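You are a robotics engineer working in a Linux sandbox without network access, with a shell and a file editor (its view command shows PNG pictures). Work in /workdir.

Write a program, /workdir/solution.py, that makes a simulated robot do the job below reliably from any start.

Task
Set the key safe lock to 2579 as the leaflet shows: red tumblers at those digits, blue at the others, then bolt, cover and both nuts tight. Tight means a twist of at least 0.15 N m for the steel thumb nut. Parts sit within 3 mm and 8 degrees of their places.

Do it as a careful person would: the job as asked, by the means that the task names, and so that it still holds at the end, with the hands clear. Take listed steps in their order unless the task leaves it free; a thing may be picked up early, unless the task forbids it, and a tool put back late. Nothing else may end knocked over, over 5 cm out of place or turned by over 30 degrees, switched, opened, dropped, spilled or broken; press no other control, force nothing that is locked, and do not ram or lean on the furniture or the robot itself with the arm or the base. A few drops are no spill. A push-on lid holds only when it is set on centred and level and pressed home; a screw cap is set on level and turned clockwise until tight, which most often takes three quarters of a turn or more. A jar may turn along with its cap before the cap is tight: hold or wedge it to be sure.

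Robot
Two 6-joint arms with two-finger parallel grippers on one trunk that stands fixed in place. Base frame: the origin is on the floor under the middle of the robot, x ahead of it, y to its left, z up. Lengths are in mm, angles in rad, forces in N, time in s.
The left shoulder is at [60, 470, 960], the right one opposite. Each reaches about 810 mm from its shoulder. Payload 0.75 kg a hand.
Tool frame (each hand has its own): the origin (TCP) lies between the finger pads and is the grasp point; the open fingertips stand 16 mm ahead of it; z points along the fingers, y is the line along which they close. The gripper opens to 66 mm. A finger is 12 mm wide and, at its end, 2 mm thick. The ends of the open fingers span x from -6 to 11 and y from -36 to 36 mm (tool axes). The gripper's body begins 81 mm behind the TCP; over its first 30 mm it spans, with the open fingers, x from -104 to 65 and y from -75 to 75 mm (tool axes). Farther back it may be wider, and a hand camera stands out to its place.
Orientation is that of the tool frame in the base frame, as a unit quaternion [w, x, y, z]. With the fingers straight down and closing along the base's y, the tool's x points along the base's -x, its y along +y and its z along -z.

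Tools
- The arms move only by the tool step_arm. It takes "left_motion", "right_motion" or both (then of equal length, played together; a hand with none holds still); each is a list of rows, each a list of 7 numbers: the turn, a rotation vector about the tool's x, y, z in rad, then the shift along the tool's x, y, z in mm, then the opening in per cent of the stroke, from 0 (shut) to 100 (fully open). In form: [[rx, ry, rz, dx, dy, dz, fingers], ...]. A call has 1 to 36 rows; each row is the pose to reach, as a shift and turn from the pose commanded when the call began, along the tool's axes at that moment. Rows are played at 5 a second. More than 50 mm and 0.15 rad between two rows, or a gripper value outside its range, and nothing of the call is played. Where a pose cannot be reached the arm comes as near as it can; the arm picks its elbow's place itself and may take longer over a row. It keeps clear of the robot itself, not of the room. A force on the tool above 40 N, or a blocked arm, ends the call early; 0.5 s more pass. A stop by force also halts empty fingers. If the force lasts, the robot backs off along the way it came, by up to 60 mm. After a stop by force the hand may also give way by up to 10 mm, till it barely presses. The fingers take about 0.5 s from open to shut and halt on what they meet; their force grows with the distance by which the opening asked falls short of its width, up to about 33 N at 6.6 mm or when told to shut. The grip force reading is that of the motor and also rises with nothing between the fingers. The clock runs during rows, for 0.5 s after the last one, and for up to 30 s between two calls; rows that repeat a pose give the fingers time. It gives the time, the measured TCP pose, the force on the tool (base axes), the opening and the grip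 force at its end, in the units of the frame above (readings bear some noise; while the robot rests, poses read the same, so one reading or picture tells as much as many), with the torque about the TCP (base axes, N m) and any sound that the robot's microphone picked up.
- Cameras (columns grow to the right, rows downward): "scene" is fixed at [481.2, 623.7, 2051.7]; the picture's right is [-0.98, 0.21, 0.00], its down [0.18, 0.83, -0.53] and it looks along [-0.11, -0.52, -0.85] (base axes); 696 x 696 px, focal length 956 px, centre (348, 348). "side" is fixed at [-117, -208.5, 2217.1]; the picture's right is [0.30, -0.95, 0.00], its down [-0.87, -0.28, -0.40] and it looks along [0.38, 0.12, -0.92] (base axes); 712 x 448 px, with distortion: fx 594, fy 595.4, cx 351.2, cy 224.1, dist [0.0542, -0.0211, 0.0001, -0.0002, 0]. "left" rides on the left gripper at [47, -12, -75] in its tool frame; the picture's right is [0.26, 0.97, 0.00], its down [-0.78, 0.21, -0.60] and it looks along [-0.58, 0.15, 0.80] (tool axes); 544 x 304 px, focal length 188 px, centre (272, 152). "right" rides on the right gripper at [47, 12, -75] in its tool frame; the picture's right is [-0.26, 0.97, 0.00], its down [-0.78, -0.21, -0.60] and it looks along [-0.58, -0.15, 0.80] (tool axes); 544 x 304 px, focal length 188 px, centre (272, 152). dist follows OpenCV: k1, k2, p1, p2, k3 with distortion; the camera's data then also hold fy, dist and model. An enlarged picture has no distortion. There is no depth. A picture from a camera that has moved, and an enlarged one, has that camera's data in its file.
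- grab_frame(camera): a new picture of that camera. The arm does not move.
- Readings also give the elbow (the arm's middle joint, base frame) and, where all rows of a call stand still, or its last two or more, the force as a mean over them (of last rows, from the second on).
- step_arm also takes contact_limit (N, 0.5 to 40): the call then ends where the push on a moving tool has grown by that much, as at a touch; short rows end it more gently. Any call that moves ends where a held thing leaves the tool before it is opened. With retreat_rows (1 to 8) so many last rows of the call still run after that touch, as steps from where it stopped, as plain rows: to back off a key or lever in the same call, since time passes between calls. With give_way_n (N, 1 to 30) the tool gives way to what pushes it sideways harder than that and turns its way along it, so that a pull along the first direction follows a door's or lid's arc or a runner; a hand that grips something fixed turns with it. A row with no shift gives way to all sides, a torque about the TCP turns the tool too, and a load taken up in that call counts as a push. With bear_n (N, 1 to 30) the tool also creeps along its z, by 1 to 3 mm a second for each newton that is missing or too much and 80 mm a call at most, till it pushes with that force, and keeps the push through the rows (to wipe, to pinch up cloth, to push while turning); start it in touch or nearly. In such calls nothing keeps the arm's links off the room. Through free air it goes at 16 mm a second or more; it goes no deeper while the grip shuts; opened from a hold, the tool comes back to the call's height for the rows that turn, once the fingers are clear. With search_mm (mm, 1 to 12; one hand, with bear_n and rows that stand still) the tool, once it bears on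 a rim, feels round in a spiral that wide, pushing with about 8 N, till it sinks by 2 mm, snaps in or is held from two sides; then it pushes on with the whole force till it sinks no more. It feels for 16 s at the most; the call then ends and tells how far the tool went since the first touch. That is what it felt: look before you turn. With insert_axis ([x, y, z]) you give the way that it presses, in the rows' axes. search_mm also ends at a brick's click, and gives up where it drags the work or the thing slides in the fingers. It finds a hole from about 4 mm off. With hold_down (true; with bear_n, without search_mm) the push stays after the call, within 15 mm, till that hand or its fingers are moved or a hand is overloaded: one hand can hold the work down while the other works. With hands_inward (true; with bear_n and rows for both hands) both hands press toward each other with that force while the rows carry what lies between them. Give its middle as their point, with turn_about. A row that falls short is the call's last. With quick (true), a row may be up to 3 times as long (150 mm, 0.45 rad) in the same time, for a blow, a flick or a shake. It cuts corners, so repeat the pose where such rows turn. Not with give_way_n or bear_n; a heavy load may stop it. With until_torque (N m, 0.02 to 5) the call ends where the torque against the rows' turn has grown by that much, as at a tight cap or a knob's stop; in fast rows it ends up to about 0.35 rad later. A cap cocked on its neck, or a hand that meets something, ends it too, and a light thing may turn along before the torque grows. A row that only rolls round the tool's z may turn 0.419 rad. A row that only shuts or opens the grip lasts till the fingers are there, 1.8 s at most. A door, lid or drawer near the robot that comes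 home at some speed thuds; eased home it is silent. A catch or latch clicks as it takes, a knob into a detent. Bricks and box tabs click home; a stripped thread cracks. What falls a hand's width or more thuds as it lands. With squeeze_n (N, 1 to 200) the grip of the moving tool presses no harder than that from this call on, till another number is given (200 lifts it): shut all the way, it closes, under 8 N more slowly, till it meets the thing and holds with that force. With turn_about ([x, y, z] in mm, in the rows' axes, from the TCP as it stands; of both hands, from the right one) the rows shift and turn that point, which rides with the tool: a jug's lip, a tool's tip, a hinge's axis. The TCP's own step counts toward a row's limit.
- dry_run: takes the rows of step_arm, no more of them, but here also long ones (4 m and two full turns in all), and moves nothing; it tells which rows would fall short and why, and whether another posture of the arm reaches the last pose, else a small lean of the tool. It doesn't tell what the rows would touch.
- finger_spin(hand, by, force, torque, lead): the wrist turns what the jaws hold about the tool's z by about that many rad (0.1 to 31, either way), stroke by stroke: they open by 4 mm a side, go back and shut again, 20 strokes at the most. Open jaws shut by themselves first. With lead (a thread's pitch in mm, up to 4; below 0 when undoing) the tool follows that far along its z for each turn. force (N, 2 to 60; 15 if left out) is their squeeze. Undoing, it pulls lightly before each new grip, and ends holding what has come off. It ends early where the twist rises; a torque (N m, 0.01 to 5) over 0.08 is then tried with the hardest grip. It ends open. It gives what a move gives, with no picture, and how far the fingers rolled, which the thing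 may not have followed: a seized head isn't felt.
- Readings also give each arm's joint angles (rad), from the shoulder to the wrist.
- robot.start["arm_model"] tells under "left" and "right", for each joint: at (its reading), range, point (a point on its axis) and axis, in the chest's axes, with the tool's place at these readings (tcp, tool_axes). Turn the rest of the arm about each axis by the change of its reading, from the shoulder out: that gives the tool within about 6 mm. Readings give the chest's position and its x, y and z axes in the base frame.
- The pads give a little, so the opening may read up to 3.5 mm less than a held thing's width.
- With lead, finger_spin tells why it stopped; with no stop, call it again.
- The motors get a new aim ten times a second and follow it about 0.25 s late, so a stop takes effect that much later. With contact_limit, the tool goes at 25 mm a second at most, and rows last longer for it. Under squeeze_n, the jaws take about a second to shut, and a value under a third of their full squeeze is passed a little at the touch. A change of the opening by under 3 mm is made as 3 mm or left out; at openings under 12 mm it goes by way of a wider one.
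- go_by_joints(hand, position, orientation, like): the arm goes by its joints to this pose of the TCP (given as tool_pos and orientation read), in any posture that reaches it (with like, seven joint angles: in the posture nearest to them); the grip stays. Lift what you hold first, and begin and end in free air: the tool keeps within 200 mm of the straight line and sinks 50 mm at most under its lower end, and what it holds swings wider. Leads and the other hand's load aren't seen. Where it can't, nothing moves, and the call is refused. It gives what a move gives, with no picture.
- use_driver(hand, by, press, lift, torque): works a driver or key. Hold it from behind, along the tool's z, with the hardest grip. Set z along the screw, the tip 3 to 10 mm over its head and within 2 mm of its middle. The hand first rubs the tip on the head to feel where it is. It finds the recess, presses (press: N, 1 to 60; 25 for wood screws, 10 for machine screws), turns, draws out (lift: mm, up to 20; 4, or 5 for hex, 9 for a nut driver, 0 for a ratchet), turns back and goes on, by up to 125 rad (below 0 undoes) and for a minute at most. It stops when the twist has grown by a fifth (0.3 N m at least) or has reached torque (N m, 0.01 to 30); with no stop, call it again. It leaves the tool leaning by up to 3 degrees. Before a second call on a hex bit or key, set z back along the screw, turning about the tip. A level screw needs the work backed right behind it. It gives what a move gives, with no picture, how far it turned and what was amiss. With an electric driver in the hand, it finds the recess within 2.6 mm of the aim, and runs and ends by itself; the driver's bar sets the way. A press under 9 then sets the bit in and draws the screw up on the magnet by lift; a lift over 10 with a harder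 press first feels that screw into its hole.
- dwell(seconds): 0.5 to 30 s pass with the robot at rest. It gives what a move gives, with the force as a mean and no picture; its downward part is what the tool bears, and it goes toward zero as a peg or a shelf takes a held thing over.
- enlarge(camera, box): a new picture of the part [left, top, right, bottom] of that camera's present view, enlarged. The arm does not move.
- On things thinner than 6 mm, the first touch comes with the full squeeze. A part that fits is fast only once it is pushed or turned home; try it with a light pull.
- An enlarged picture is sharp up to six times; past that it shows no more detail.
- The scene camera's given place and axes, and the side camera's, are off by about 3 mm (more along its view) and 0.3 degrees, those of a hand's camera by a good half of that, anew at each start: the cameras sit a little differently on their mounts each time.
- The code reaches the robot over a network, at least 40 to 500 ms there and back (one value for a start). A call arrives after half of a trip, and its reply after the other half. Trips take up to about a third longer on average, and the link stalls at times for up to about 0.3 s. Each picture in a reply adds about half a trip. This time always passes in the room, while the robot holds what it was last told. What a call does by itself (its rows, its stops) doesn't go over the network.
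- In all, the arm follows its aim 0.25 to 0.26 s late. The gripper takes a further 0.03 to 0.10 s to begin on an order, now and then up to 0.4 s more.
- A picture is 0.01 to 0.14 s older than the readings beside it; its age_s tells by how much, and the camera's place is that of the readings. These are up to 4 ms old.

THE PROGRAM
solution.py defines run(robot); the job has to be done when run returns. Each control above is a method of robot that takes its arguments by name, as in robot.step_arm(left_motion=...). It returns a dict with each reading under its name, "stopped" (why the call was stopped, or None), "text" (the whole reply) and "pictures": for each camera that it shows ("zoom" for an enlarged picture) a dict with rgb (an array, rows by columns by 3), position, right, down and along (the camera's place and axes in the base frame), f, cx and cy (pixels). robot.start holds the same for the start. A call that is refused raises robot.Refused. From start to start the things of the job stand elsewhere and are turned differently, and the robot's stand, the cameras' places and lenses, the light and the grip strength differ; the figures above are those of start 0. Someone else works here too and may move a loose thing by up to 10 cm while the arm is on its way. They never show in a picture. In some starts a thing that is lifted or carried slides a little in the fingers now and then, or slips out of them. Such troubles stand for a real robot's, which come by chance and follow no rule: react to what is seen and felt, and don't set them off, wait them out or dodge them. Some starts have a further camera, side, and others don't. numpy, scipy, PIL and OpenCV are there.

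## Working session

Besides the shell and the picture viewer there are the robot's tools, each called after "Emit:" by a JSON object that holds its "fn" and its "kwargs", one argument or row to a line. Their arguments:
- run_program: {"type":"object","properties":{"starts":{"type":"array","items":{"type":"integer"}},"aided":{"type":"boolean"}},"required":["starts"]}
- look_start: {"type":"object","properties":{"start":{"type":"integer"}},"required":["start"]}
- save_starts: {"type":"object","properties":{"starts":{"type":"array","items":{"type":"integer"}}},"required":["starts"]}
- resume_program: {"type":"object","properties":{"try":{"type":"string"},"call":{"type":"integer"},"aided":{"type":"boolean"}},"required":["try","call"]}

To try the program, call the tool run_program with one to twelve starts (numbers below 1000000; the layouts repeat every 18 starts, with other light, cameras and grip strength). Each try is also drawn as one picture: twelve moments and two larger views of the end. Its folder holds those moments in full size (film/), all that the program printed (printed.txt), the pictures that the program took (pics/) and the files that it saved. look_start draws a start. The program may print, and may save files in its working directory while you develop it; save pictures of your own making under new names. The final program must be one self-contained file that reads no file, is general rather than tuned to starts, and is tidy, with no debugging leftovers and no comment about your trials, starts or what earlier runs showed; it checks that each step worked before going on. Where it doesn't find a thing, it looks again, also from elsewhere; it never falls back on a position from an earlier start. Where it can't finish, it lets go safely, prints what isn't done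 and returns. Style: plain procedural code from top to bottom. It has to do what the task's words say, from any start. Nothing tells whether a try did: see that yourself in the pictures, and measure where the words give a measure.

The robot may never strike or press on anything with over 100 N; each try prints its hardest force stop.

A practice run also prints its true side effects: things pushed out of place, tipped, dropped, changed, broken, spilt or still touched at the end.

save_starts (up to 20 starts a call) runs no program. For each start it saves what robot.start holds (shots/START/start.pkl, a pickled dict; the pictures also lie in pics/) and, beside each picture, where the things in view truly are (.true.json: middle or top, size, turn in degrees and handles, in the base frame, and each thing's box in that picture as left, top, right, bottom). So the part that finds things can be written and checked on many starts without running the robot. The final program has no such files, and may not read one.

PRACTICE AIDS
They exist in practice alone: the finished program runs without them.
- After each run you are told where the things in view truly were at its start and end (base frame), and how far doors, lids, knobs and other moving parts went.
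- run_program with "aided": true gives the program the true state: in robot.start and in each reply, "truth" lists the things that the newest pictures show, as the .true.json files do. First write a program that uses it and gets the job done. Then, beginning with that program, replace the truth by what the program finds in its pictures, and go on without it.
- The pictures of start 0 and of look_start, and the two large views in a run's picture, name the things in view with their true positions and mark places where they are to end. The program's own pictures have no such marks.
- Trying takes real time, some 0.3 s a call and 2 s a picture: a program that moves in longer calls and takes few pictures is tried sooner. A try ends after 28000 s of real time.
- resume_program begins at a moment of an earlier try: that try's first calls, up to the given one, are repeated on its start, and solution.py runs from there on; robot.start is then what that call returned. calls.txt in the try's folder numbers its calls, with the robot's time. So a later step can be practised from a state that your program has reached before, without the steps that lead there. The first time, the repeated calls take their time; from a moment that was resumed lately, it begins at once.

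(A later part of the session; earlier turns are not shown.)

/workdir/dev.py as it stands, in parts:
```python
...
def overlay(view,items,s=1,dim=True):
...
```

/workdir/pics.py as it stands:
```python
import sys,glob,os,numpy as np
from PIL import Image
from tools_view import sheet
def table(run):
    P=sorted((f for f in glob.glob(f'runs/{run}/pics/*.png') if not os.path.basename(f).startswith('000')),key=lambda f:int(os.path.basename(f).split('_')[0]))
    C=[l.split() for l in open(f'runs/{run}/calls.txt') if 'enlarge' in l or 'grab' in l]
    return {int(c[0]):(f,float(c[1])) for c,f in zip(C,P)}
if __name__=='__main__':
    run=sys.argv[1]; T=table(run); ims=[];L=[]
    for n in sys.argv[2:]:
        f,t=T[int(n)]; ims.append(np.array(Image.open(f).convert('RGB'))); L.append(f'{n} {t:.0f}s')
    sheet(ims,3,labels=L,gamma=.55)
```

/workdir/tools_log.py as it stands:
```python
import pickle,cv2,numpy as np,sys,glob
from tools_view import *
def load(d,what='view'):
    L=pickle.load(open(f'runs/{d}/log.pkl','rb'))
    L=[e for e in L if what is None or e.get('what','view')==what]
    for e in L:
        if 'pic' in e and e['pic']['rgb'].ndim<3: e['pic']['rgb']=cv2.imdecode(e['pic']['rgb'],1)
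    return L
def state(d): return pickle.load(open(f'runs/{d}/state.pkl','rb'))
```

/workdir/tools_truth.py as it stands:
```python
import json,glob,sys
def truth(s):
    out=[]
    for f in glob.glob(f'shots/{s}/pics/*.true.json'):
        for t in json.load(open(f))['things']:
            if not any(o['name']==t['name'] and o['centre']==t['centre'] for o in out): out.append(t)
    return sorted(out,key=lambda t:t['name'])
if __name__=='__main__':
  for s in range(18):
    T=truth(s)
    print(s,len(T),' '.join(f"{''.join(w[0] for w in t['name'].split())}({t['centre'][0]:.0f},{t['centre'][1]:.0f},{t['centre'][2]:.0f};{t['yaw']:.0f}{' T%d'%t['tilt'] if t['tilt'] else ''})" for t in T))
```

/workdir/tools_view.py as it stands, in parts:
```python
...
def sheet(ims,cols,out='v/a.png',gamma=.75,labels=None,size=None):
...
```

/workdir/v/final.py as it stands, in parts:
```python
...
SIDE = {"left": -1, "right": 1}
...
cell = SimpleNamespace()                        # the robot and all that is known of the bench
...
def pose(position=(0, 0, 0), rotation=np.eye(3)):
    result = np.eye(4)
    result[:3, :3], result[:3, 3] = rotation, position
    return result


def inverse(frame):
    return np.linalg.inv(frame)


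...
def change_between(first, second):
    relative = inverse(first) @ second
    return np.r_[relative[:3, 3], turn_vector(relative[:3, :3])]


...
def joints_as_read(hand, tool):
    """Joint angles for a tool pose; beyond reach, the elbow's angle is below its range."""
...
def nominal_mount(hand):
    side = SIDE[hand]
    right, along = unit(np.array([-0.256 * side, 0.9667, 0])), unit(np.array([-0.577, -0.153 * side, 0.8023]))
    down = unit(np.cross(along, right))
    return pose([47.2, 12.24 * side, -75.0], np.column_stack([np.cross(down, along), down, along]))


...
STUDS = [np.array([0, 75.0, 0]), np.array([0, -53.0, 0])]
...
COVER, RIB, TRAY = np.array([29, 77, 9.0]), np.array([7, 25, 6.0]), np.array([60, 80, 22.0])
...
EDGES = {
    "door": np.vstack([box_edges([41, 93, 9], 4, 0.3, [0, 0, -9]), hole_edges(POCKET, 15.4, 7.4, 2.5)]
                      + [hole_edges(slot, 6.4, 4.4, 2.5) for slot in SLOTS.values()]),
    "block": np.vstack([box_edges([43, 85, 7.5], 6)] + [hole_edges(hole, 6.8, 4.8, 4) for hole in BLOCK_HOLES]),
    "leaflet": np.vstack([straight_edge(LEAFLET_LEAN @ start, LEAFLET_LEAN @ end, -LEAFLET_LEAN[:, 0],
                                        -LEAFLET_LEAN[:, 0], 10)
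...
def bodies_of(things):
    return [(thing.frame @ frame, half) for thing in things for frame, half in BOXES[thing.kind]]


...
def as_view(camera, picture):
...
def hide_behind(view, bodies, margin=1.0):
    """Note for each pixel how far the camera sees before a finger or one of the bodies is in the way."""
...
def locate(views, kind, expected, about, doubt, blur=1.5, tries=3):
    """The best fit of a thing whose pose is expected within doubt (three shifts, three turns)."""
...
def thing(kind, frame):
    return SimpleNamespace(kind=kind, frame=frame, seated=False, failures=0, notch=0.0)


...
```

View /workdir/v/a.png

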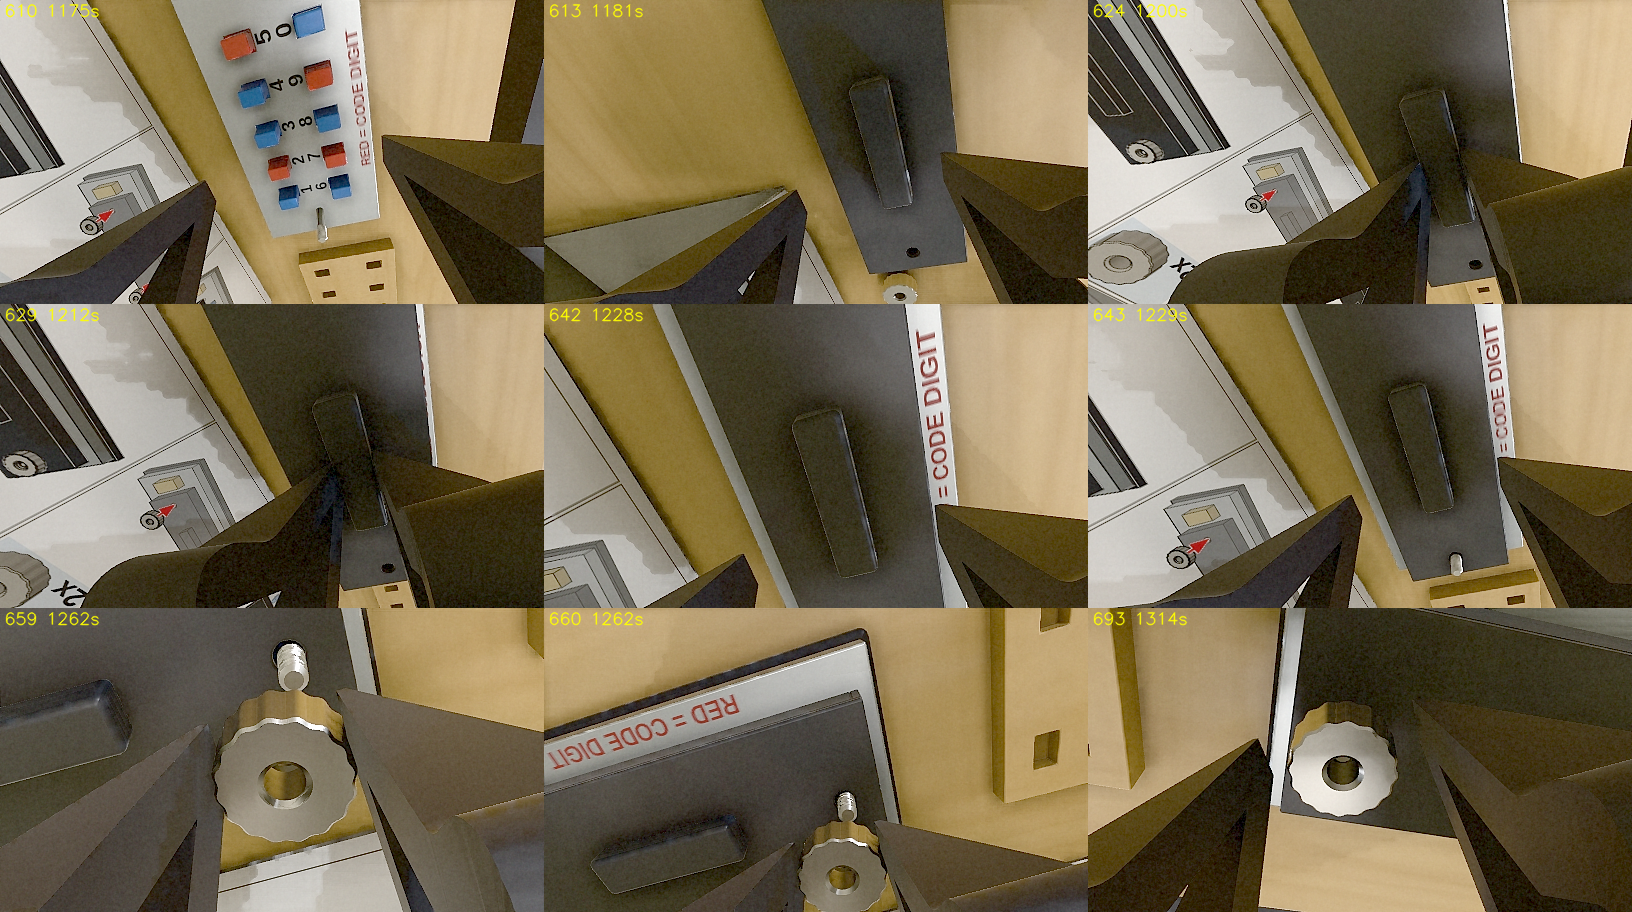

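```bash
cd /workdir && python pics.py 030_start45 704 721 738 746 752 800 1291 1304 1315 1331 1332 1346 1347 1357 2120
```

```text
(no output)
```

View /workdir/v/a.png

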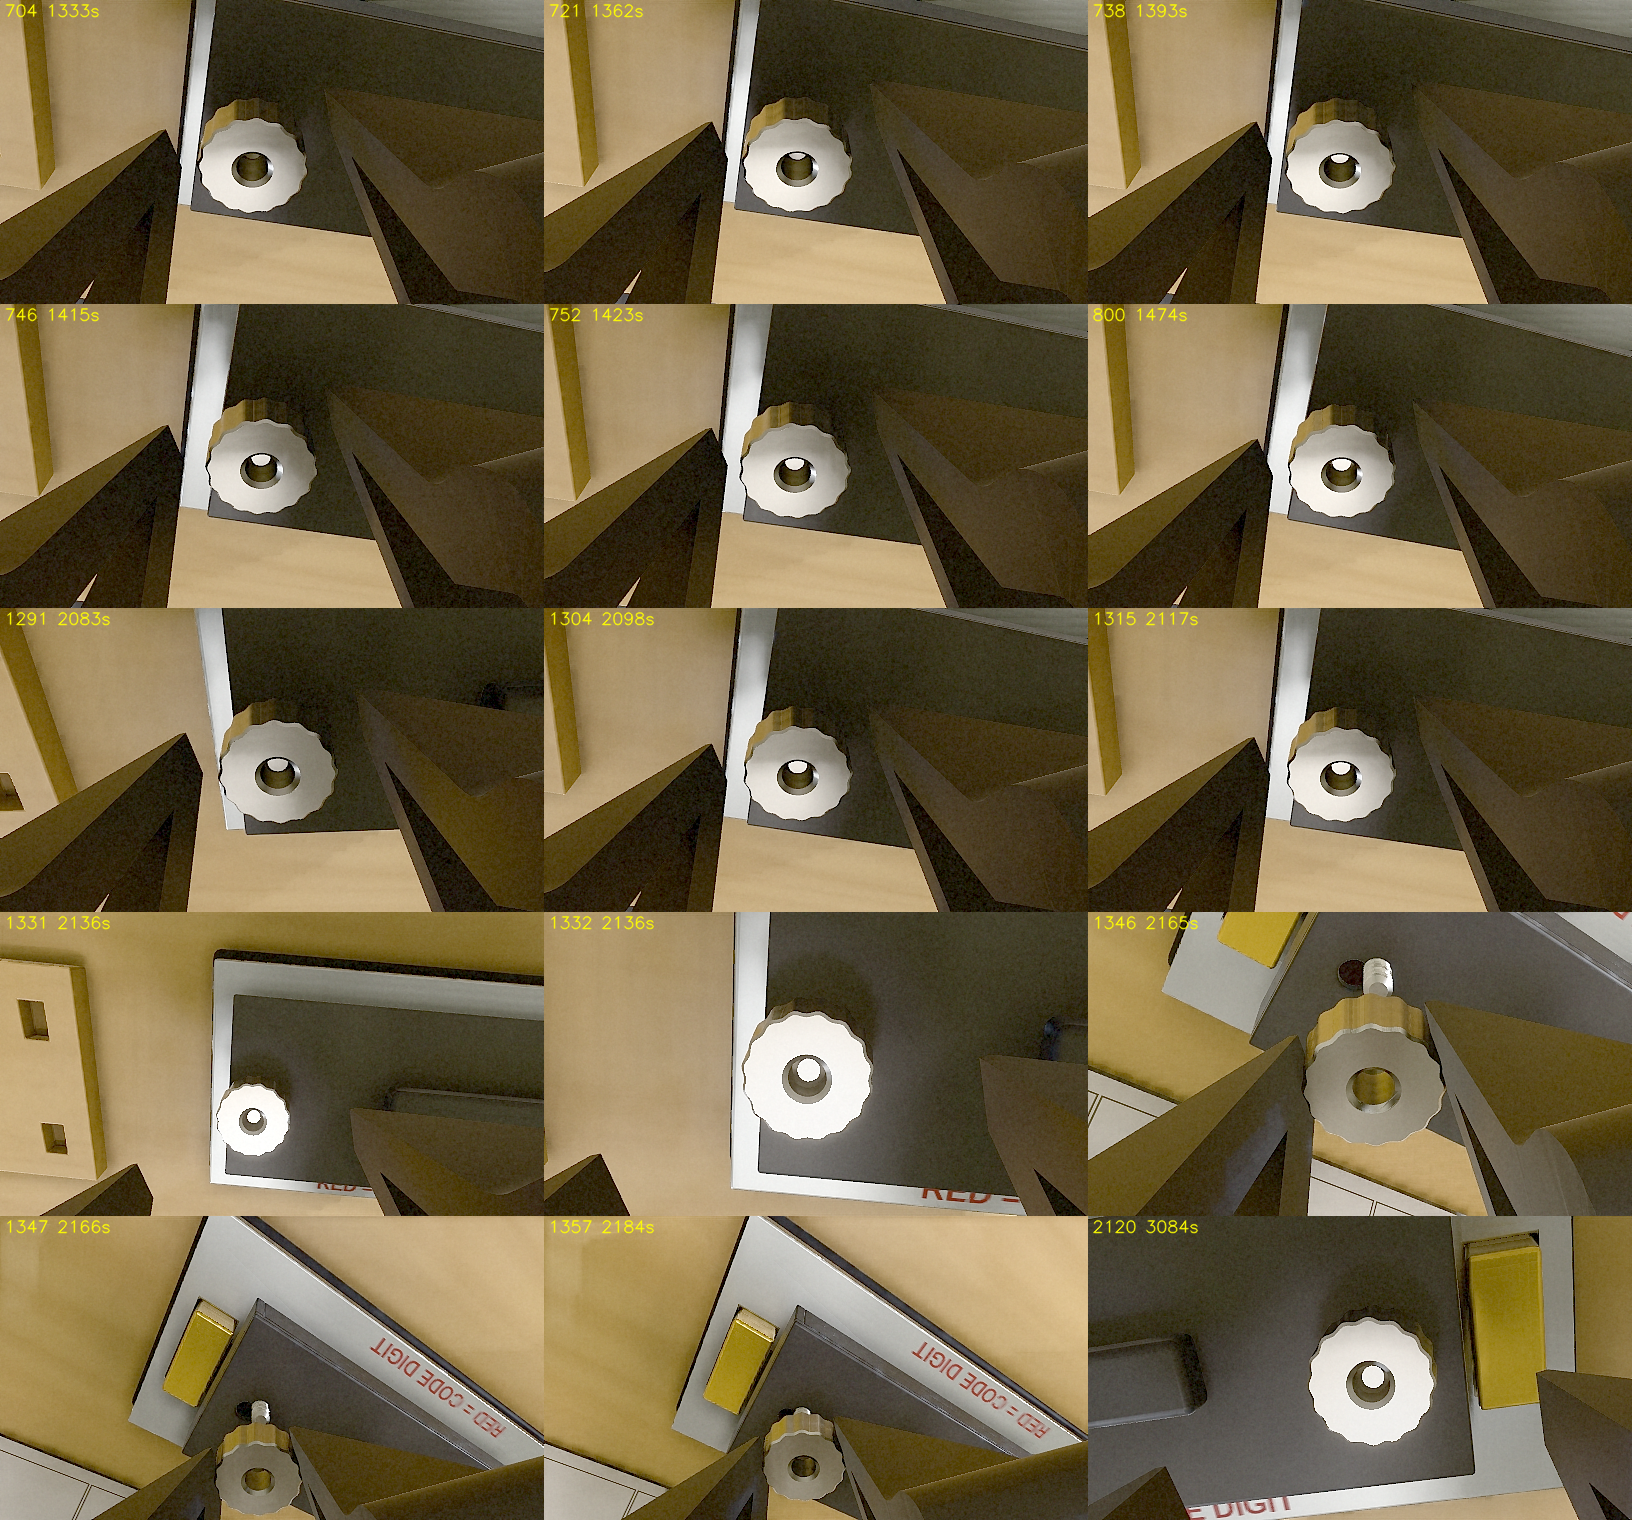

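```bash
cd /workdir && sed -n '676,760p' runs/030_start45/calls.txt | awk '{printf "%s:%s:%s ", $1,$2,substr($4,1,2)}'; echo; python - <<'E'
import json,numpy as np
from pics import table
from dev import *
T=table('030_start45')
for n in [675,676,693,704,721,738,746,752,758,764,770,776,800,1291,1304]:
    j=json.load(open(T[n][0][:-3]+'json'))
    F=pose(j['position'],np.column_stack([j['right'],j['down'],j['along']]))
    tool=F@inverse(nominal_mount('right'))
    print(n,T[n][1],tool[:3,3],tool[:3,2]*100,joints_as_read('right',tool))
E
ls runs/030_start45/pics | grep png | sed 's/_.*//' | sort -n | head -3; grep -c . runs/030_start85/calls.txt
```

```text
676:1288.8:en 677:1290.5:st 678:1291.8:st 679:1292.8:st 680:1293.7:st 681:1294.6:st 682:1295.5:st 683:1296.5:st 684:1297.4:st 685:1298.4:st 686:1303.7:st 687:1304.8:st 688:1306.0:st 689:1306.9:st 690:1308.3:st 691:1309.4:st 692:1314.2:st 693:1314.5:en 694:1317.1:st 695:1320.4:st 696:1323.2:st 697:1325.9:st 698:1327.2:st 699:1328.6:st 700:1329.8:st 701:1330.7:st 702:1331.7:st 703:1332.6:st 704:1332.9:en 705:1334.5:st 706:1335.7:st 707:1336.9:st 708:1338.0:st 709:1339.1:st 710:1340.3:st 711:1341.4:st 712:1346.1:st 713:1350.9:st 714:1352.0:st 715:1353.2:st 716:1354.3:st 717:1355.2:st 718:1356.6:st 719:1357.5:st 720:1362.3:st 721:1362.5:en 722:1364.1:st 723:1365.3:st 724:1366.4:st 725:1367.5:st 726:1368.6:st 727:1369.8:st 728:1370.7:st 729:1376.7:st 730:1381.4:st 731:1382.5:st 732:1383.8:st 733:1384.9:st 734:1385.9:st 735:1387.2:st 736:1388.2:st 737:1393.0:st 738:1393.2:en 739:1394.9:st 740:1401.2:st 741:1406.0:st 742:1407.1:st 743:1408.5:st 744:1409.6:st 745:1414.4:st 746:1414.6:en 747:1416.5:st 748:1419.2:st 749:1420.5:st 750:1421.5:st 751:1422.8:st 752:1423.1:en 753:1424.6:st 754:1425.8:st 755:1427.2:st 756:1428.1:st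 757:1429.3:st 758:1429.6:en 759:1431.2:st 760:1432.3:st 
675 1288.2 [ 373.16 -121.46  991.86] [  3.    -1.71 -99.93] [ 0.85  0.38  1.27 -0.03  1.48  0.83]
676 1288.8 [ 373.16 -121.35  991.96] [  3.01  -1.7  -99.93] [ 0.85  0.38  1.27 -0.03  1.48  0.83]
693 1314.5 [ 373.74 -121.97  975.75] [  1.23  -4.27 -99.91] [ 0.85  0.41  1.28 -0.04  1.48 -2.77]
704 1332.9 [ 376.12 -121.41  977.78] [  3.55  -3.52 -99.87] [ 0.86  0.4   1.28 -0.05  1.46 -2.76]
721 1362.5 [ 376.88 -121.45  974.82] [  2.94  -3.95 -99.88] [ 0.85  0.41  1.28 -0.05  1.46 -2.76]
738 1393.2 [ 376.63 -121.56  972.  ] [  2.48  -4.52 -99.87] [ 0.85  0.42  1.28 -0.05  1.46 -2.76]
746 1414.6 [ 377.11 -121.16  972.06] [  2.71  -4.41 -99.87] [ 0.85  0.42  1.28 -0.05  1.46 -2.75]
752 1423.1 [ 377.93 -123.16  972.58] [  2.86  -4.94 -99.83] [ 0.85  0.42  1.28 -0.05  1.46 -2.75]
758 1429.6 [ 377.33 -122.59  973.51] [  2.7   -4.84 -99.84] [ 0.85  0.42  1.28 -0.05  1.47 -2.78]
764 1435.8 [ 377.45 -123.05  973.36] [  2.67  -4.71 -99.86] [ 0.85  0.42  1.28 -0.05  1.46 -2.8 ]
770 1442.0 [ 377.16 -122.88  973.97] [  2.64  -4.59 -99.86] [ 0.85  0.41  1.28 -0.05  1.47 -2.77]
776 1448.4 [ 377.17 -122.83  973.99] [  2.57  -4.52 -99.86] [ 0.85  0.41  1.28 -0.05  1.47 -2.77]
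800 1473.5 [ 376.85 -123.21  974.51] [  2.5   -4.04 -99.89] [ 0.85  0.41  1.28 -0.05  1.46 -2.8 ]
1291 2082.8 [ 374.27 -128.2   973.77] [  2.68  -3.58 -99.89] [ 0.85  0.39  1.32 -0.04  1.44 -2.54]
1304 2098.4 [ 373.25 -128.33  974.6 ] [  2.39  -3.32 -99.92] [ 0.85  0.38  1.32 -0.04  1.44 -2.78]
000
000
000
1593
```

```bash
cd /workdir && cat > t67.py <<'E'
import json,sys
from PIL import Image
from pics import table
from dev import *
def getview(run,n,opening=35,hand='right'):
    f=table(run)[n][0]; j=json.load(open(f[:-3]+'json')); j['rgb']=np.array(Image.open(f).convert('RGB'))
    F=pose(j['position'],Rotation.from_matrix(np.column_stack([j['right'],j['down'],j['along']])).as_matrix())
    tool=F@inverse(nominal_mount(hand)); a=cell.arms[hand]; a.joints=joints_as_read(hand,tool); a.opening=opening
    return as_view(hand,j)
SEAT=pose(np.mean(STUDS,axis=0)+COVER[2]*Z)
if __name__=='__main__':
    ims=[]
    for n,op in [(643,50),(660,21),(664,21),(668,21),(676,21),(1331,50),(1347,21),(2119,50)]:
        v=getview('030_start45',n,op); door=pose([373,-196 if n<1000 else -204,933])
        both=np.vstack([EDGES['cover']])
        hide_behind(v,[])
        c=locate([v],'cover',door@SEAT,v.frame,[8,8,8,.05,.05,.05],2.5,8)
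        d0=c.frame@inverse(SEAT)
        hide_behind(v,bodies_of([thing('cover',c.frame)]),1.0)
        d=locate([v],'door',d0,d0,[2,2,2,.003,.003,.003],1.0,6)
        hide_behind(v,[])
        print(n,'cover %.2f %3.0f door %.2f %3.0f'%(c.share,c.length,d.share,d.length),change_between(d.frame@SEAT,c.frame)*[1,1,1,1e3,1e3,1e3])
        ims.append(overlay(v,[('cover',c.frame),('door',d.frame)]))
    sheet(ims,3,gamma=.6)
E
python t67.py
```

```text
643 cover 0.96 481 door 0.98 218 [ 0.1  -0.46  0.73 -1.87 -0.07  0.21]
660 cover 0.76 426 door 0.88 154 [-0.8   0.98  0.03 -0.15 -0.04  2.3 ]
664 cover 0.80 374 door 1.00 158 [ 0.38  3.57  0.05 -0.02 -0.01  2.77]
668 cover 0.84 423 door 1.00 154 [ 0.55  3.92 -0.   -0.27  0.01  8.7 ]
676 cover 0.83 370 door 0.93 158 [ 1.05  2.24  0.08  0.07 -0.01 -8.2 ]
1331 cover 0.84 284 door 0.97 248 [-0.28 -3.21  0.2  -0.01  0.78 -1.67]
1347 cover 0.95 345 door 0.91 311 [ 2.67 -4.1  -0.54  0.88  1.16 -0.55]
2119 cover 0.95 441 door 0.87 353 [ 1.46 -2.96  5.48 -1.08  0.05 -0.61]
```

View /workdir/v/a.png

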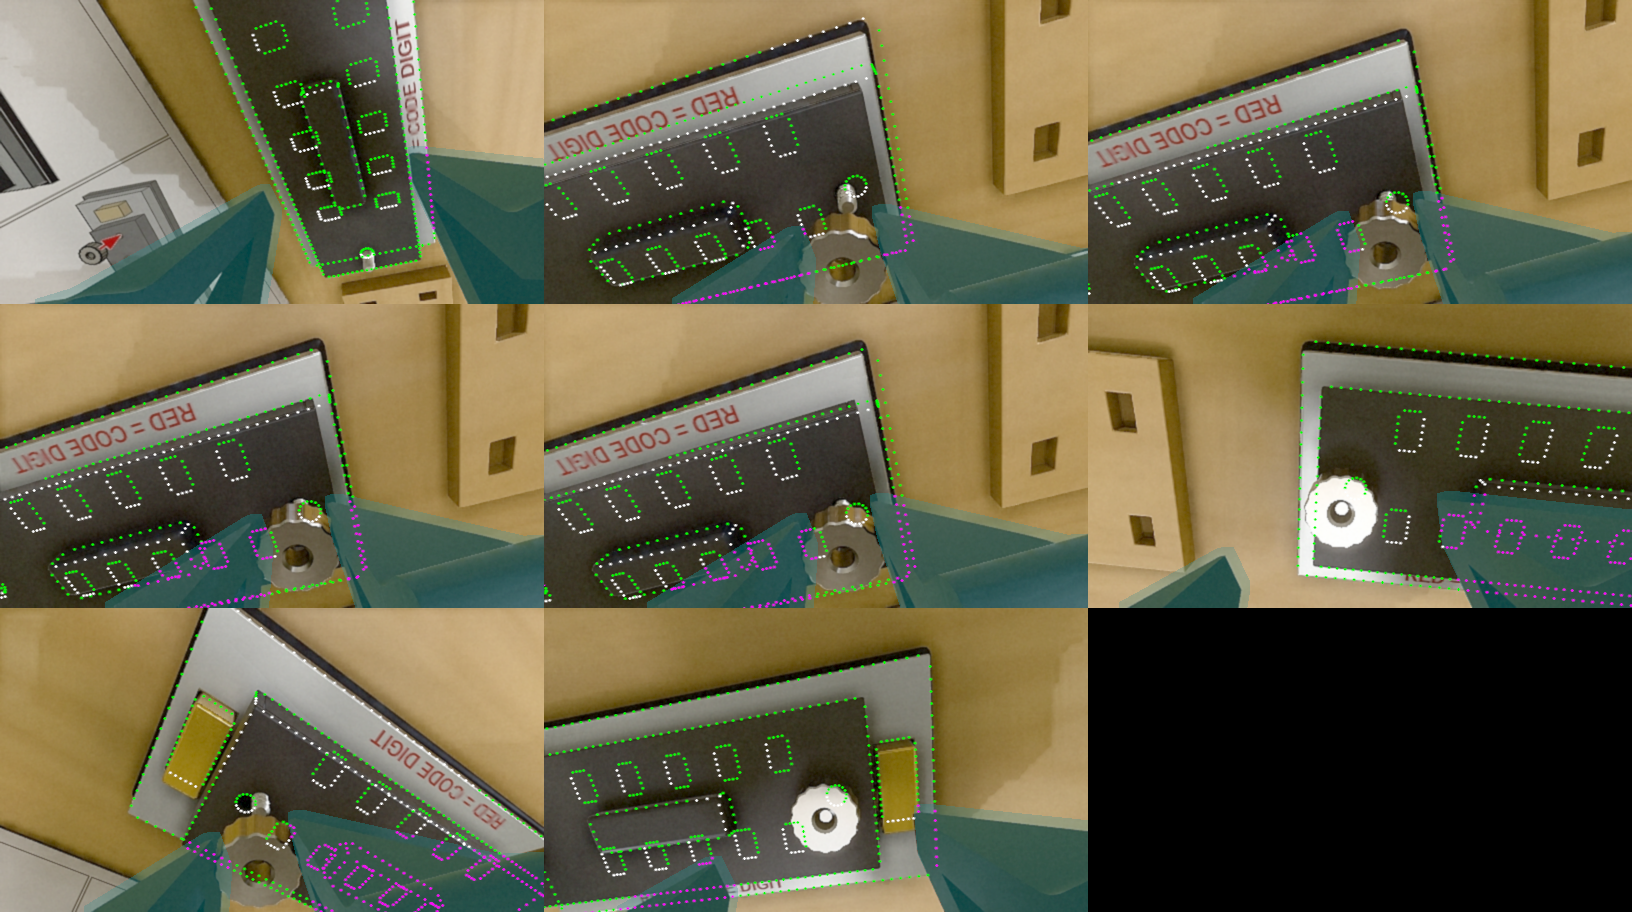

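```bash
cd /workdir && cat > t68.py <<'E'
import json,sys
from pics import table
from dev import *
run=sys.argv[1]; T=table(run)
C=[l.split() for l in open(f'runs/{run}/calls.txt')]; t=np.array([0]+[float(c[1]) for c in C])
last=0
for n,(f,tt) in T.items():
    j=json.load(open(f[:-3]+'json'))
    F=pose(j['position'],Rotation.from_matrix(np.column_stack([j['right'],j['down'],j['along']])).as_matrix())
    out=[]
    for h in SIDE:
        tool=F@inverse(nominal_mount(h)); q=joints_as_read(h,tool)
        out.append((abs(q[3])+(q[2]<0.2)*3,h,tool,q))
    _,h,tool,q=min(out,key=lambda o:o[0])
    if q[2]<float(sys.argv[2]): print(n,int(tt),h[0],tool[:3,3].round(),'el %.2f'%q[2],'r %.1f'%q[5],' '.join('%.1f'%d for d in np.diff(t[last:n])))
    last=n
E
python t68.py 030_start85 0.62
```

```text
4 10 l [ 430.  480. 1572.] el 0.20 r 2.3 4.3 1.9 4.3
5 12 l [ 430.  480. 1572.] el 0.20 r 2.3 
22 52 r [ 461. -120. 1044.] el 0.53 r -1.1 3.2
98 276 r [480. -62. 994.] el 0.55 r -2.4 1.5 3.1 1.3 1.3 1.0 0.9 1.3 2.3 5.0 4.7 3.0
99 276 r [480. -62. 994.] el 0.55 r -2.4 
104 289 r [482. -62. 981.] el 0.53 r -2.4 3.2 2.7 4.1 2.6
105 290 r [482. -62. 981.] el 0.53 r -2.4 
115 302 r [482. -62. 977.] el 0.56 r -2.4 1.5 1.3 1.2 1.1 0.9 0.9 1.2 2.3 1.3
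116 302 r [482. -62. 977.] el 0.56 r -2.4 
340 716 r [468.  14. 982.] el 0.49 r 2.2 3.2 1.3 1.3 1.1 0.9 0.9 2.1 2.3 6.8 1.1 4.7 1.3 1.0
388 793 r [488. -89. 992.] el 0.50 r 2.2 1.6 3.1 2.7 2.7 1.2 1.3 1.1 0.9 0.8 0.9 1.3 2.3 2.6
389 794 r [488. -89. 992.] el 0.50 r 2.2 
395 811 r [490. -89. 983.] el 0.48 r 2.2 3.2 2.7 4.1 2.7 4.0
396 811 r [490. -89. 983.] el 0.48 r 2.2 
407 824 r [490. -89. 979.] el 0.49 r 2.2 1.6 1.2 1.3 1.1 0.9 0.8 0.9 1.1 2.3 1.3
408 824 r [490. -89. 979.] el 0.49 r 2.2 
412 834 r [380.  63. 984.] el 0.58 r 0.1 5.6 2.3 1.0
740 1426 r [ 471.  -89. 1016.] el 0.53 r 2.3 5.9
757 1458 r [ 473.  -93. 1023.] el 0.54 r 2.3 1.6 3.1 2.7 2.7 2.7 2.8 1.3 1.3 1.0 0.9 1.3 2.2 3.2
763 1473 r [ 472.  -89. 1011.] el 0.52 r 2.3 3.1 4.1 2.6 2.7 2.7
777 1489 r [474. -88. 997.] el 0.52 r 2.3 1.4 1.3 1.3 1.2 1.3 0.9 0.9 0.8 0.9 0.9 1.2 2.3 1.3
778 1490 r [474. -88. 997.] el 0.52 r 2.3 
796 1535 r [ 471.  -23. 1009.] el 0.48 r 2.7 1.8 2.9 2.7 1.3 1.3 1.0 0.9 1.3 2.3 4.8 4.7 1.6
797 1535 r [ 471.  -23. 1009.] el 0.48 r 2.7 
803 1550 r [ 471.  -24. 1000.] el 0.51 r 2.7 3.2 2.7 4.1 2.7 2.7
804 1551 r [471. -24. 999.] el 0.51 r 2.7 
813 1574 r [468. -24. 997.] el 0.56 r 2.7 3.0 4.1 2.6 2.7 2.7 2.7 2.6 2.7
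814 1575 r [468. -24. 997.] el 0.56 r 2.7 
819 1587 r [470. -23. 996.] el 0.58 r 2.7 3.0 3.9 2.7 2.7
820 1588 r [470. -23. 996.] el 0.58 r 2.7 
839 1612 r [471. -22. 980.] el 0.58 r 2.1 1.7 1.3 1.2 0.8 0.9 0.9 1.1 2.4 2.5 2.5 0.9 0.8 1.1 1.1 0.9 1.2 0.9 1.6
1416 2463 r [ 404.    0. 1026.] el 0.55 r 1.6 4.9 1.8
```

```bash
cd /workdir && cat > t69.py <<'E'
from dev import *
import sys,glob,os
rows=[]
for d in sorted(glob.glob('runs/02[3-9]_*')):
    if not os.path.exists(d+'/log.pkl'): continue
    L=pickle.load(open(d+'/log.pkl','rb'))
    for e in L:
        if e['what']=='call' and e['name']=='step_arm':
            h='left' if 'left_motion' in e['args'] else 'right'; r=e['reply']
            el=r[h+'_joint angles'][2] if h+'_joint angles' in r else None
            w,x,y,z=r[h+'_orientation']; q=joints_as_read(h,pose(r[h+'_tool_pos'],Rotation.from_quat([x,y,z,w]).as_matrix()))
            f=np.linalg.norm(r[h+'_wrist_force']); rows.append((q[2],f))
            if r['stopped'] and 'torque' not in r['stopped']: print(d[5:],e['n'],'el %.2f aim %.2f'%(q[2],e['aims'][h][2]),np.array(r[h+'_wrist_force']),len(e['args'][h+'_motion']),r['stopped'][:110])
R=np.array(rows)
for lo in np.r_[np.arange(0.3,0.8,0.05),0.8,1.0,1.5]:
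    hi=lo+(0.05 if lo<0.79 else 0.2 if lo<0.9 else 0.5); m=(R[:,0]>=lo)&(R[:,0]<hi)
    if m.any(): print('%.2f'%lo,m.sum(),np.percentile(R[m,1],[50,90,99,100]))
E
python t69.py
```

```text
023_start27 668 el 1.78 aim 1.79 [-1.4 -0.9 -0.5] 8 stopped in row 8 (right hand): the held thing left the tool; the commanded pose is now the measured one
024_start42 923 el 1.80 aim 1.82 [0.9 2.1 0.2] 8 stopped in row 7 (right hand): the held thing left the tool; the commanded pose is now the measured one
024_start48 834 el 2.00 aim 2.19 [4.6 0.6 1.4] 17 stopped in row 7 (right hand): the held thing left the tool; the commanded pose is now the measured one
024_start48 873 el 2.04 aim 2.04 [ 1.4 -0.1  0.4] 20 stopped in row 6 (right hand): the held thing left the tool; the commanded pose is now the measured one
024_start48 1112 el 2.06 aim 2.06 [-0.6 -0.5 -0.5] 20 stopped in row 6 (right hand): the held thing left the tool; the commanded pose is now the measured one
024_start49 1072 el 0.56 aim 0.56 [-17.4 -17.1  -7.8] 17 stopped in row 5 (right hand): the force on the tool passed its limit at 40 N (the readings are from after the
024_start53 886 el 0.49 aim 0.47 [16.2 18.   8.3] 2 stopped in row 2 (right hand): the force on the tool passed its limit at 40 N (the readings are from after the
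024_start53 887 el 0.49 aim 0.49 [-13.1 -13.8  -7.8] 20 stopped in row 20 (right hand): the force on the tool passed its limit at 40 N (the readings are from after th
024_start53 893 el 0.46 aim 0.49 [-7.3 -8.1 -4.8] 20 stopped in row 19 (right hand): the force on the tool passed its limit at 40 N (the readings are from after th
024_start53 921 el 0.54 aim 0.47 [-4.2 -4.1 -5.1] 20 stopped in row 6 (right hand): the force on the tool passed its limit at 40 N (the readings are from after the
024_start53 946 el 0.53 aim 0.52 [12.5 12.9  5.3] 2 stopped in row 2 (right hand): the force on the tool passed its limit at 40 N (the readings are from after the
024_start53 947 el 0.52 aim 0.53 [-1.4 -1.   0.1] 20 stopped in row 20 (right hand): the force on the tool passed its limit at 40 N (the readings are from after th
024_start53 953 el 0.52 aim 0.52 [ 6.7  7.7 -0.6] 20 stopped in row 10 (right hand): the force on the tool passed its limit at 40 N (the readings are from after th
024_start53 976 el 0.48 aim 0.49 [22.8 23.7 11.6] 20 stopped in row 18 (right hand): the force on the tool passed its limit at 40 N (the readings are from after th
024_start53 993 el 0.50 aim 0.51 [ 0.6  0.5 -2.4] 20 stopped in row 4 (right hand): the force on the tool passed its limit at 40 N (the readings are from after the
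024_start53 996 el 0.51 aim 0.50 [-7.8 -8.8 -4.9] 2 stopped in row 2 (right hand): the force on the tool passed its limit at 40 N (the readings are from after the
024_start53 1006 el 0.51 aim 0.51 [-18.1 -17.3 -13.4] 20 stopped in row 5 (right hand): the force on the tool passed its limit at 40 N (the readings are from after the
024_start53 1020 el 0.50 aim 0.51 [6.1 7.5 0.2] 20 stopped in row 11 (right hand): the force on the tool passed its limit at 40 N (the readings are from after th
024_start53 1033 el 0.50 aim 0.50 [ 8.1 10.6  0.3] 20 stopped in row 5 (right hand): the force on the tool passed its limit at 40 N (the readings are from after the
024_start53 1099 el 0.47 aim 0.46 [-5.  -5.7 -6.7] 20 stopped in row 9 (right hand): the force on the tool passed its limit at 40 N (the readings are from after the
024_start95 1012 el 0.68 aim 0.64 [5.1 4.1 1.8] 10 stopped in row 4 (right hand): the force on the tool passed its limit at 40 N (the readings are from after the
024_start95 2723 el 0.75 aim 0.76 [-7.8 -8.4 -4. ] 2 stopped in row 1 (right hand): the held thing left the tool; the commanded pose is now the measured one
024_start95 2761 el 0.95 aim 0.94 [11.2 12.   6. ] 2 stopped in row 2 (right hand): the held thing left the tool; the commanded pose is now the measured one
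0.30 12 [11.26 20.66 22.17 22.33]
0.35 228 [19.93 25.53 28.68 29.42]
0.40 1307 [17.04 27.31 32.25 35.29]
0.45 1255 [17.43 31.02 35.74 39.45]
0.50 1186 [17.29 31.8  36.26 39.28]
0.55 1177 [17.57 31.09 36.18 38.48]
0.60 2061 [16.   30.24 35.88 39.69]
0.65 3028 [15.19 28.08 33.03 36.12]
0.70 898 [13.92 27.9  33.58 36.07]
0.75 1229 [15.14 28.9  34.45 36.55]
0.80 3408 [12.75 24.74 29.81 33.93]
1.00 7939 [ 9.14 19.44 24.65 29.21]
1.50 6087 [ 7.89 14.67 18.6  25.07]
```

```bash
cd /workdir && python t68.py 030_start85 5 | awk '$1>835' | cut -c1-190
```

```text
839 1612 r [471. -22. 980.] el 0.58 r 2.1 1.7 1.3 1.2 0.8 0.9 0.9 1.1 2.4 2.5 2.5 0.9 0.8 1.1 1.1 0.9 1.2 0.9 1.6
854 1644 r [469. -21. 979.] el 0.67 r 0.0 2.5 4.7 2.2 4.1 2.7 2.7 2.7 2.6 2.7 1.3 1.4 1.0 0.9 0.9
872 1665 r [469. -20. 975.] el 0.65 r -0.6 1.5 1.1 1.0 1.1 1.1 1.1 1.0 1.1 0.9 2.7 1.0 1.1 1.1 0.9 1.2 0.9 1.7
883 1682 r [470. -22. 982.] el 0.66 r -0.6 2.5 3.1 2.6 2.7 1.3 1.3 1.0 1.1 0.9 0.9
898 1702 r [468. -22. 980.] el 0.67 r -0.6 1.6 1.0 1.1 1.1 1.1 1.0 0.9 4.0 1.1 1.0 0.9 2.1 0.9 1.7
913 1722 r [469. -22. 975.] el 0.68 r -0.6 1.5 1.0 1.1 1.1 1.0 1.1 0.9 3.9 1.2 1.0 0.9 2.1 0.9 1.7
922 1735 r [470. -20. 984.] el 0.67 r -0.6 2.6 3.1 2.6 1.3 1.3 1.0 0.9 0.9
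930 1749 r [469. -23. 984.] el 0.68 r -0.6 2.5 3.3 2.7 1.2 1.3 1.1 0.8
933 1751 r [469. -23. 983.] el 0.68 r -0.6 1.1 0.9
948 1770 r [468. -21. 977.] el 0.67 r -0.6 1.5 1.1 1.0 1.1 1.1 1.1 0.9 4.8 1.0 1.1 0.9 1.2 0.9 1.7
964 1791 r [467. -21. 983.] el 0.67 r -0.6 1.5 1.0 1.1 1.4 1.1 1.1 1.0 1.1 0.9 4.6 1.1 1.1 1.3 0.9 1.5
974 1804 r [467. -22. 979.] el 0.67 r -0.6 2.5 3.3 1.3 1.3 1.0 0.8 0.9 0.9 0.9
991 1826 r [466. -20. 975.] el 0.67 r -0.7 1.5 1.1 1.1 1.0 1.1 1.1 1.1 1.0 0.9 3.9 1.1 1.0 0.9 2.1 0.9 1.6
1000 1841 r [468. -21. 976.] el 0.67 r -0.7 2.6 3.0 4.1 1.3 1.3 1.0 0.9 0.9
1019 1864 r [467. -19. 975.] el 0.66 r -0.7 1.5 1.1 1.1 1.0 1.1 1.0 1.2 1.1 1.3 1.1 3.8 1.2 1.1 1.0 0.9 1.1 0.9 1.7
1029 1880 r [467. -22. 981.] el 0.67 r -0.7 2.7 3.1 2.7 1.5 1.2 1.3 0.9 0.9 0.9
1044 1899 r [466. -22. 978.] el 0.68 r -0.7 1.5 1.1 1.0 1.1 1.1 1.1 0.9 4.3 1.1 1.0 0.9 1.3 0.9 1.6
1059 1919 r [465. -21. 977.] el 0.68 r -0.7 1.5 1.1 1.2 1.1 1.0 1.1 0.9 4.7 1.1 1.1 0.9 1.2 0.9 1.7
1065 1928 r [466. -21. 980.] el 0.67 r -0.7 1.6 4.2 1.3 0.9 1.7
1071 1937 r [466. -21. 979.] el 0.68 r -0.7 1.5 3.5 1.3 0.9 1.5
1077 1947 r [466. -21. 983.] el 0.68 r -0.7 1.5 4.3 1.7 0.8 1.7
1081 1950 r [466. -22. 982.] el 0.68 r -0.7 1.1 0.9 0.9
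1086 1954 r [466. -21. 985.] el 0.67 r -0.7 1.1 0.9 0.9 0.9
1094 1961 r [466. -21. 981.] el 0.68 r -0.7 1.1 0.8 0.9 1.1 0.9 1.0 0.9
1100 1971 r [465. -21. 980.] el 0.68 r -0.7 1.5 3.9 1.3 0.8 1.7
1106 1980 r [466. -21. 982.] el 0.68 r -0.7 1.5 3.9 1.3 0.9 1.8
1113 1986 r [466. -22. 979.] el 0.69 r -0.7 1.1 0.9 0.9 0.9 0.8 0.9
1119 1995 r [466. -21. 978.] el 0.68 r -0.7 1.6 3.9 1.2 0.9 1.7
1125 2005 r [466. -21. 980.] el 0.68 r -0.7 1.5 3.9 1.2 0.9 1.7
1133 2018 r [464. -22. 982.] el 0.66 r -0.7 2.5 3.3 2.6 1.3 1.3 1.0 0.9
1138 2022 r [464. -22. 981.] el 0.67 r -0.7 1.1 0.9 0.9 0.8
1144 2032 r [464. -22. 981.] el 0.68 r -0.7 1.5 4.7 1.3 0.9 1.6
1150 2037 r [464. -22. 981.] el 0.68 r -0.7 1.1 0.9 0.9 0.9 0.9
1159 2053 r [465. -23. 981.] el 0.67 r -0.7 2.5 3.5 2.7 2.6 1.3 1.3 1.0 0.9
1165 2063 r [465. -21. 985.] el 0.66 r -0.7 1.5 5.1 1.2 0.9 1.7
1168 2066 r [464. -22. 982.] el 0.67 r -0.7 1.3 0.9
1172 2069 r [464. -23. 979.] el 0.68 r -0.7 1.1 0.9 0.8
1178 2078 r [464. -22. 981.] el 0.67 r -0.7 1.5 4.1 1.2 0.9 1.7
1181 2080 r [465. -22. 979.] el 0.68 r -0.7 1.1 0.8
1187 2090 r [465. -21. 980.] el 0.67 r -0.7 1.5 3.9 1.3 0.9 1.6
1199 2115 r [462. -23. 976.] el 0.67 r -0.7 2.5 3.5 2.7 4.1 2.6 2.7 2.7 1.3 1.3 1.0 0.9
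1213 2146 r [463. -23. 982.] el 0.67 r -0.7 2.7 3.4 4.1 2.7 2.7 2.7 4.1 2.6 1.3 1.3 1.1 0.8 0.9
1221 2153 r [463. -22. 981.] el 0.67 r -0.7 1.2 1.1 1.0 0.9 1.1 0.9 0.9
1228 2159 r [464. -23. 979.] el 0.68 r -0.7 1.2 0.8 0.9 0.9 0.8 0.9
1234 2168 r [463. -22. 979.] el 0.66 r -0.7 1.5 4.1 1.3 0.8 1.7
1240 2178 r [463. -22. 979.] el 0.67 r -0.7 1.5 4.5 1.3 0.8 1.7
1246 2188 r [464. -22. 982.] el 0.66 r -0.7 1.6 4.4 1.3 0.9 1.7
1249 2191 r [463. -22. 977.] el 0.68 r -0.7 1.1 0.9
1255 2201 r [463. -23. 978.] el 0.67 r -0.7 1.5 4.9 1.3 0.9 1.7
1268 2223 r [463. -22. 978.] el 0.68 r -0.6 1.6 9.0 1.2 1.1 1.1 1.0 1.1 1.1 1.0 1.3 1.0 1.7
1274 2234 r [462. -23. 979.] el 0.67 r -0.6 1.5 4.7 1.3 0.9 1.6
1283 2248 r [463. -20. 983.] el 0.66 r -0.6 2.5 3.5 2.7 1.3 1.2 0.9 0.9 0.9
1294 2268 r [461. -21. 978.] el 0.66 r -0.6 2.6 3.2 2.7 4.1 2.7 1.3 1.2 1.1 0.9 1.0
1308 2291 r [460. -21. 976.] el 0.68 r -0.5 1.6 8.3 1.0 1.1 1.1 1.1 1.1 1.0 1.1 1.0 1.3 0.9 1.7
1314 2304 r [461. -21. 979.] el 0.66 r -0.8 1.5 7.5 1.5 0.9 1.7
1324 2319 r [459. -21. 975.] el 0.67 r -0.8 2.5 3.3 2.7 1.2 1.3 0.9 0.9 0.9 1.3
1333 2332 r [459. -21. 974.] el 0.66 r -0.8 2.5 3.3 1.3 1.2 1.1 0.9 0.8 1.1
1343 2347 r [459. -21. 975.] el 0.64 r -0.7 2.5 3.3 2.7 1.2 1.3 1.1 0.9 0.8 0.9
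1356 2366 r [458. -20. 977.] el 0.65 r -0.6 1.5 6.7 1.0 1.1 1.1 1.1 1.1 1.1 1.0 1.3 0.9 1.8
1363 2382 r [459. -20. 980.] el 0.65 r -0.8 1.6 7.8 1.9 1.3 0.9 1.8
1367 2385 r [459. -21. 979.] el 0.65 r -0.8 1.1 0.9 0.9
1380 2406 r [458. -21. 982.] el 0.65 r -0.6 1.6 7.8 1.1 1.0 1.1 1.3 1.1 1.0 1.1 1.3 0.9 1.4
1385 2410 r [458. -20. 977.] el 0.66 r -0.6 1.1 0.9 0.9 0.8
1401 2430 r [ 454.  -22. 1013.] el 0.65 r -0.5 1.6 3.1 1.1 1.0 1.1 1.1 1.0 1.1 1.1 1.3 0.8 1.3 1.1 2.3 1.2
1402 2431 r [ 454.  -22. 1013.] el 0.65 r -0.5 
1405 2435 r [ 428. -155. 1085.] el 1.18 r -1.1 1.6 3.1
1407 2439 l [ 351.  -81. 1078.] el 0.93 r 2.0 3.4
1411 2450 r [ 533. -157. 1072.] el 0.91 r 2.8 4.8 4.6 1.3
1413 2456 r [ 487.  -57. 1031.] el 1.06 r 2.9 5.7
1416 2463 r [ 404.    0. 1026.] el 0.55 r 1.6 4.9 1.8
1419 2472 r [ 405.  -63. 1013.] el 1.69 r -2.2 4.9 4.5
1423 2485 r [ 405. -363.  971.] el 1.93 r 0.3 7.8 3.5 1.2
1436 2507 r [ 468. -147. 1010.] el 0.92 r 0.1 1.8 2.8 2.7 2.7 1.3 1.2 1.1 0.9 0.9 1.2 2.3 3.1
1437 2507 r [ 468. -147. 1010.] el 0.92 r 0.1 
1442 2519 r [ 468. -145.  991.] el 0.94 r 0.2 3.2 2.7 2.7 2.7
1443 2519 r [ 468. -145.  991.] el 0.94 r 0.2 
1448 2532 r [ 467. -144.  994.] el 0.92 r 0.2 4.4 2.7 2.7 2.7
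1449 2532 r [ 467. -144.  994.] el 0.92 r 0.2 
1467 2557 r [ 467. -143.  972.] el 0.92 r -2.8 1.5 1.3 1.1 0.8 0.9 1.0 0.9 0.8 0.9 0.9 4.7 1.0 1.1 0.9 1.3 0.8 4.9
1477 2572 r [ 469. -144.  982.] el 0.94 r -2.8 2.6 3.2 2.7 1.4 1.3 1.0 0.9 0.9 1.0
1497 2605 r [ 469. -144.  978.] el 0.94 r -2.8 1.6 1.0 1.1 1.1 1.1 1.2 1.3 1.0 1.1 0.9 5.1 4.7 1.0 1.1 1.1 0.9 2.1 0.8 4.8
1517 2638 r [ 469. -145.  977.] el 0.93 r -2.8 1.5 1.1 1.1 1.0 1.1 1.1 1.1 1.0 1.1 0.9 5.1 4.7 1.2 1.1 1.1 0.9 2.1 0.8 4.8
1525 2657 r [ 469. -145.  978.] el 0.93 r -2.8 1.5 4.8 4.7 1.1 1.3 0.8 4.7
1533 2677 r [ 470. -144.  977.] el 0.94 r -2.8 1.5 5.5 4.7 1.1 1.2 0.9 4.7
1541 2696 r [ 471. -145.  977.] el 0.94 r -2.8 1.5 4.7 4.6 1.1 1.1 0.9 4.7
1549 2707 r [ 470. -145.  976.] el 0.95 r -2.8 2.5 3.5 1.3 1.2 0.9 0.9 0.8
1559 2741 r [ 469. -144.  976.] el 0.95 r -2.8 1.5 7.1 4.7 4.7 4.6 4.3 1.3 0.9 4.7
1573 2767 r [ 468. -145.  974.] el 0.96 r -2.6 1.5 7.1 4.7 1.1 1.2 1.1 1.0 1.1 1.1 1.0 1.5 1.0 2.1
1589 2785 r [ 466. -147. 1014.] el 0.96 r -2.5 1.4 1.2 1.0 1.1 1.1 1.0 1.1 1.1 1.0 1.1 1.0 1.0 1.1 2.3 1.3
1590 2785 r [ 466. -147. 1014.] el 0.96 r -2.5 
```

```bash
cd /workdir && cat > exp/peek.py <<'E'
def run(robot):
    print(robot.start["text"])
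E
cp exp/peek.py solution.py
```

```text
(no output)
```

Emit:
{"fn": "resume_program", "kwargs": {
  "try": "030_start85",
  "call": 1385
}}

```text
start 85: the program ran to its end; ended at 2410 s after 0 calls; force stops 1, the hardest at 112 N; side effects: none; picture: runs/031_start85/film.png
truly, at the start (base frame, mm): blue tumbler middle [487.0, 96.0, 925.0], turned -90.0 degrees; red tumbler middle [487.0, 198.0, 925.0], turned -90.0 degrees; blue tumbler middle [381.0, 61.0, 919.0], turned -132.0 degrees; blue tumbler middle [364.0, 219.0, 919.0], turned -150.0 degrees; red tumbler middle [388.0, 24.0, 919.0], turned 175.0 degrees; blue tumbler middle [516.0, 23.0, 919.0], turned -80.0 degrees; red tumbler middle [546.0, 83.0, 919.0], turned 39.0 degrees; blue tumbler middle [467.0, 24.0, 919.0], turned -82.0 degrees; red tumbler middle [389.0, 111.0, 919.0], turned 180.0 degrees; blue tumbler middle [518.0, 165.0, 919.0], turned -93.0 degrees; brass latch bolt middle [397.0, -442.0, 919.0], turned 2.0 degrees; black lock cover middle [478.0, -301.0, 920.0], turned 82.0 degrees; steel thumb nut middle [386.0, -194.0, 912.0], turned -8.0 degrees; steel thumb nut middle [401.0, -364.0, 912.0], turned -43.0 degrees; key safe door middle [473.0, -96.0, 934.0], turned -90.0 degrees; tumbler block middle [463.0, 130.0, 912.0], turned -90.0 degrees
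truly, at the end (base frame, mm): blue tumbler middle [446.0, -40.0, 933.0], turned -86.0 degrees; red tumbler middle [450.0, -106.0, 933.0], turned -87.0 degrees; blue tumbler middle [484.0, -104.0, 933.0], turned -86.0 degrees; blue tumbler middle [452.0, -128.0, 933.0], turned -87.0 degrees; red tumbler middle [481.0, -60.0, 933.0], turned 94.0 degrees; blue tumbler middle [483.0, -82.0, 933.0], turned -86.0 degrees; red tumbler middle [485.0, -126.0, 933.0], turned 94.0 degrees; blue tumbler middle [480.0, -38.0, 933.0], turned -86.0 degrees; red tumbler middle [448.0, -62.0, 933.0], turned 94.0 degrees; blue tumbler middle [449.0, -84.0, 933.0], turned -87.0 degrees; brass latch bolt middle [471.0, -173.0, 933.0], turned 93.0 degrees; black lock cover middle [466.0, -84.0, 948.0], turned 94.0 degrees; steel thumb nut middle [462.0, -19.0, 959.0], turned 100.0 degrees; steel thumb nut middle [401.0, -364.0, 912.0], turned -43.0 degrees; key safe door middle [467.0, -94.0, 934.0], turned -86.0 degrees; tumbler block middle [463.0, 130.0, 912.0], turned -90.0 degrees
truly, parts that move: guide book drawer slides from 0 (shut) to 275 (open) mm: 0 at the start, 0 to 0 on the way, 0 at the end
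2.24 times; it has an f, cx and cy of its own
```

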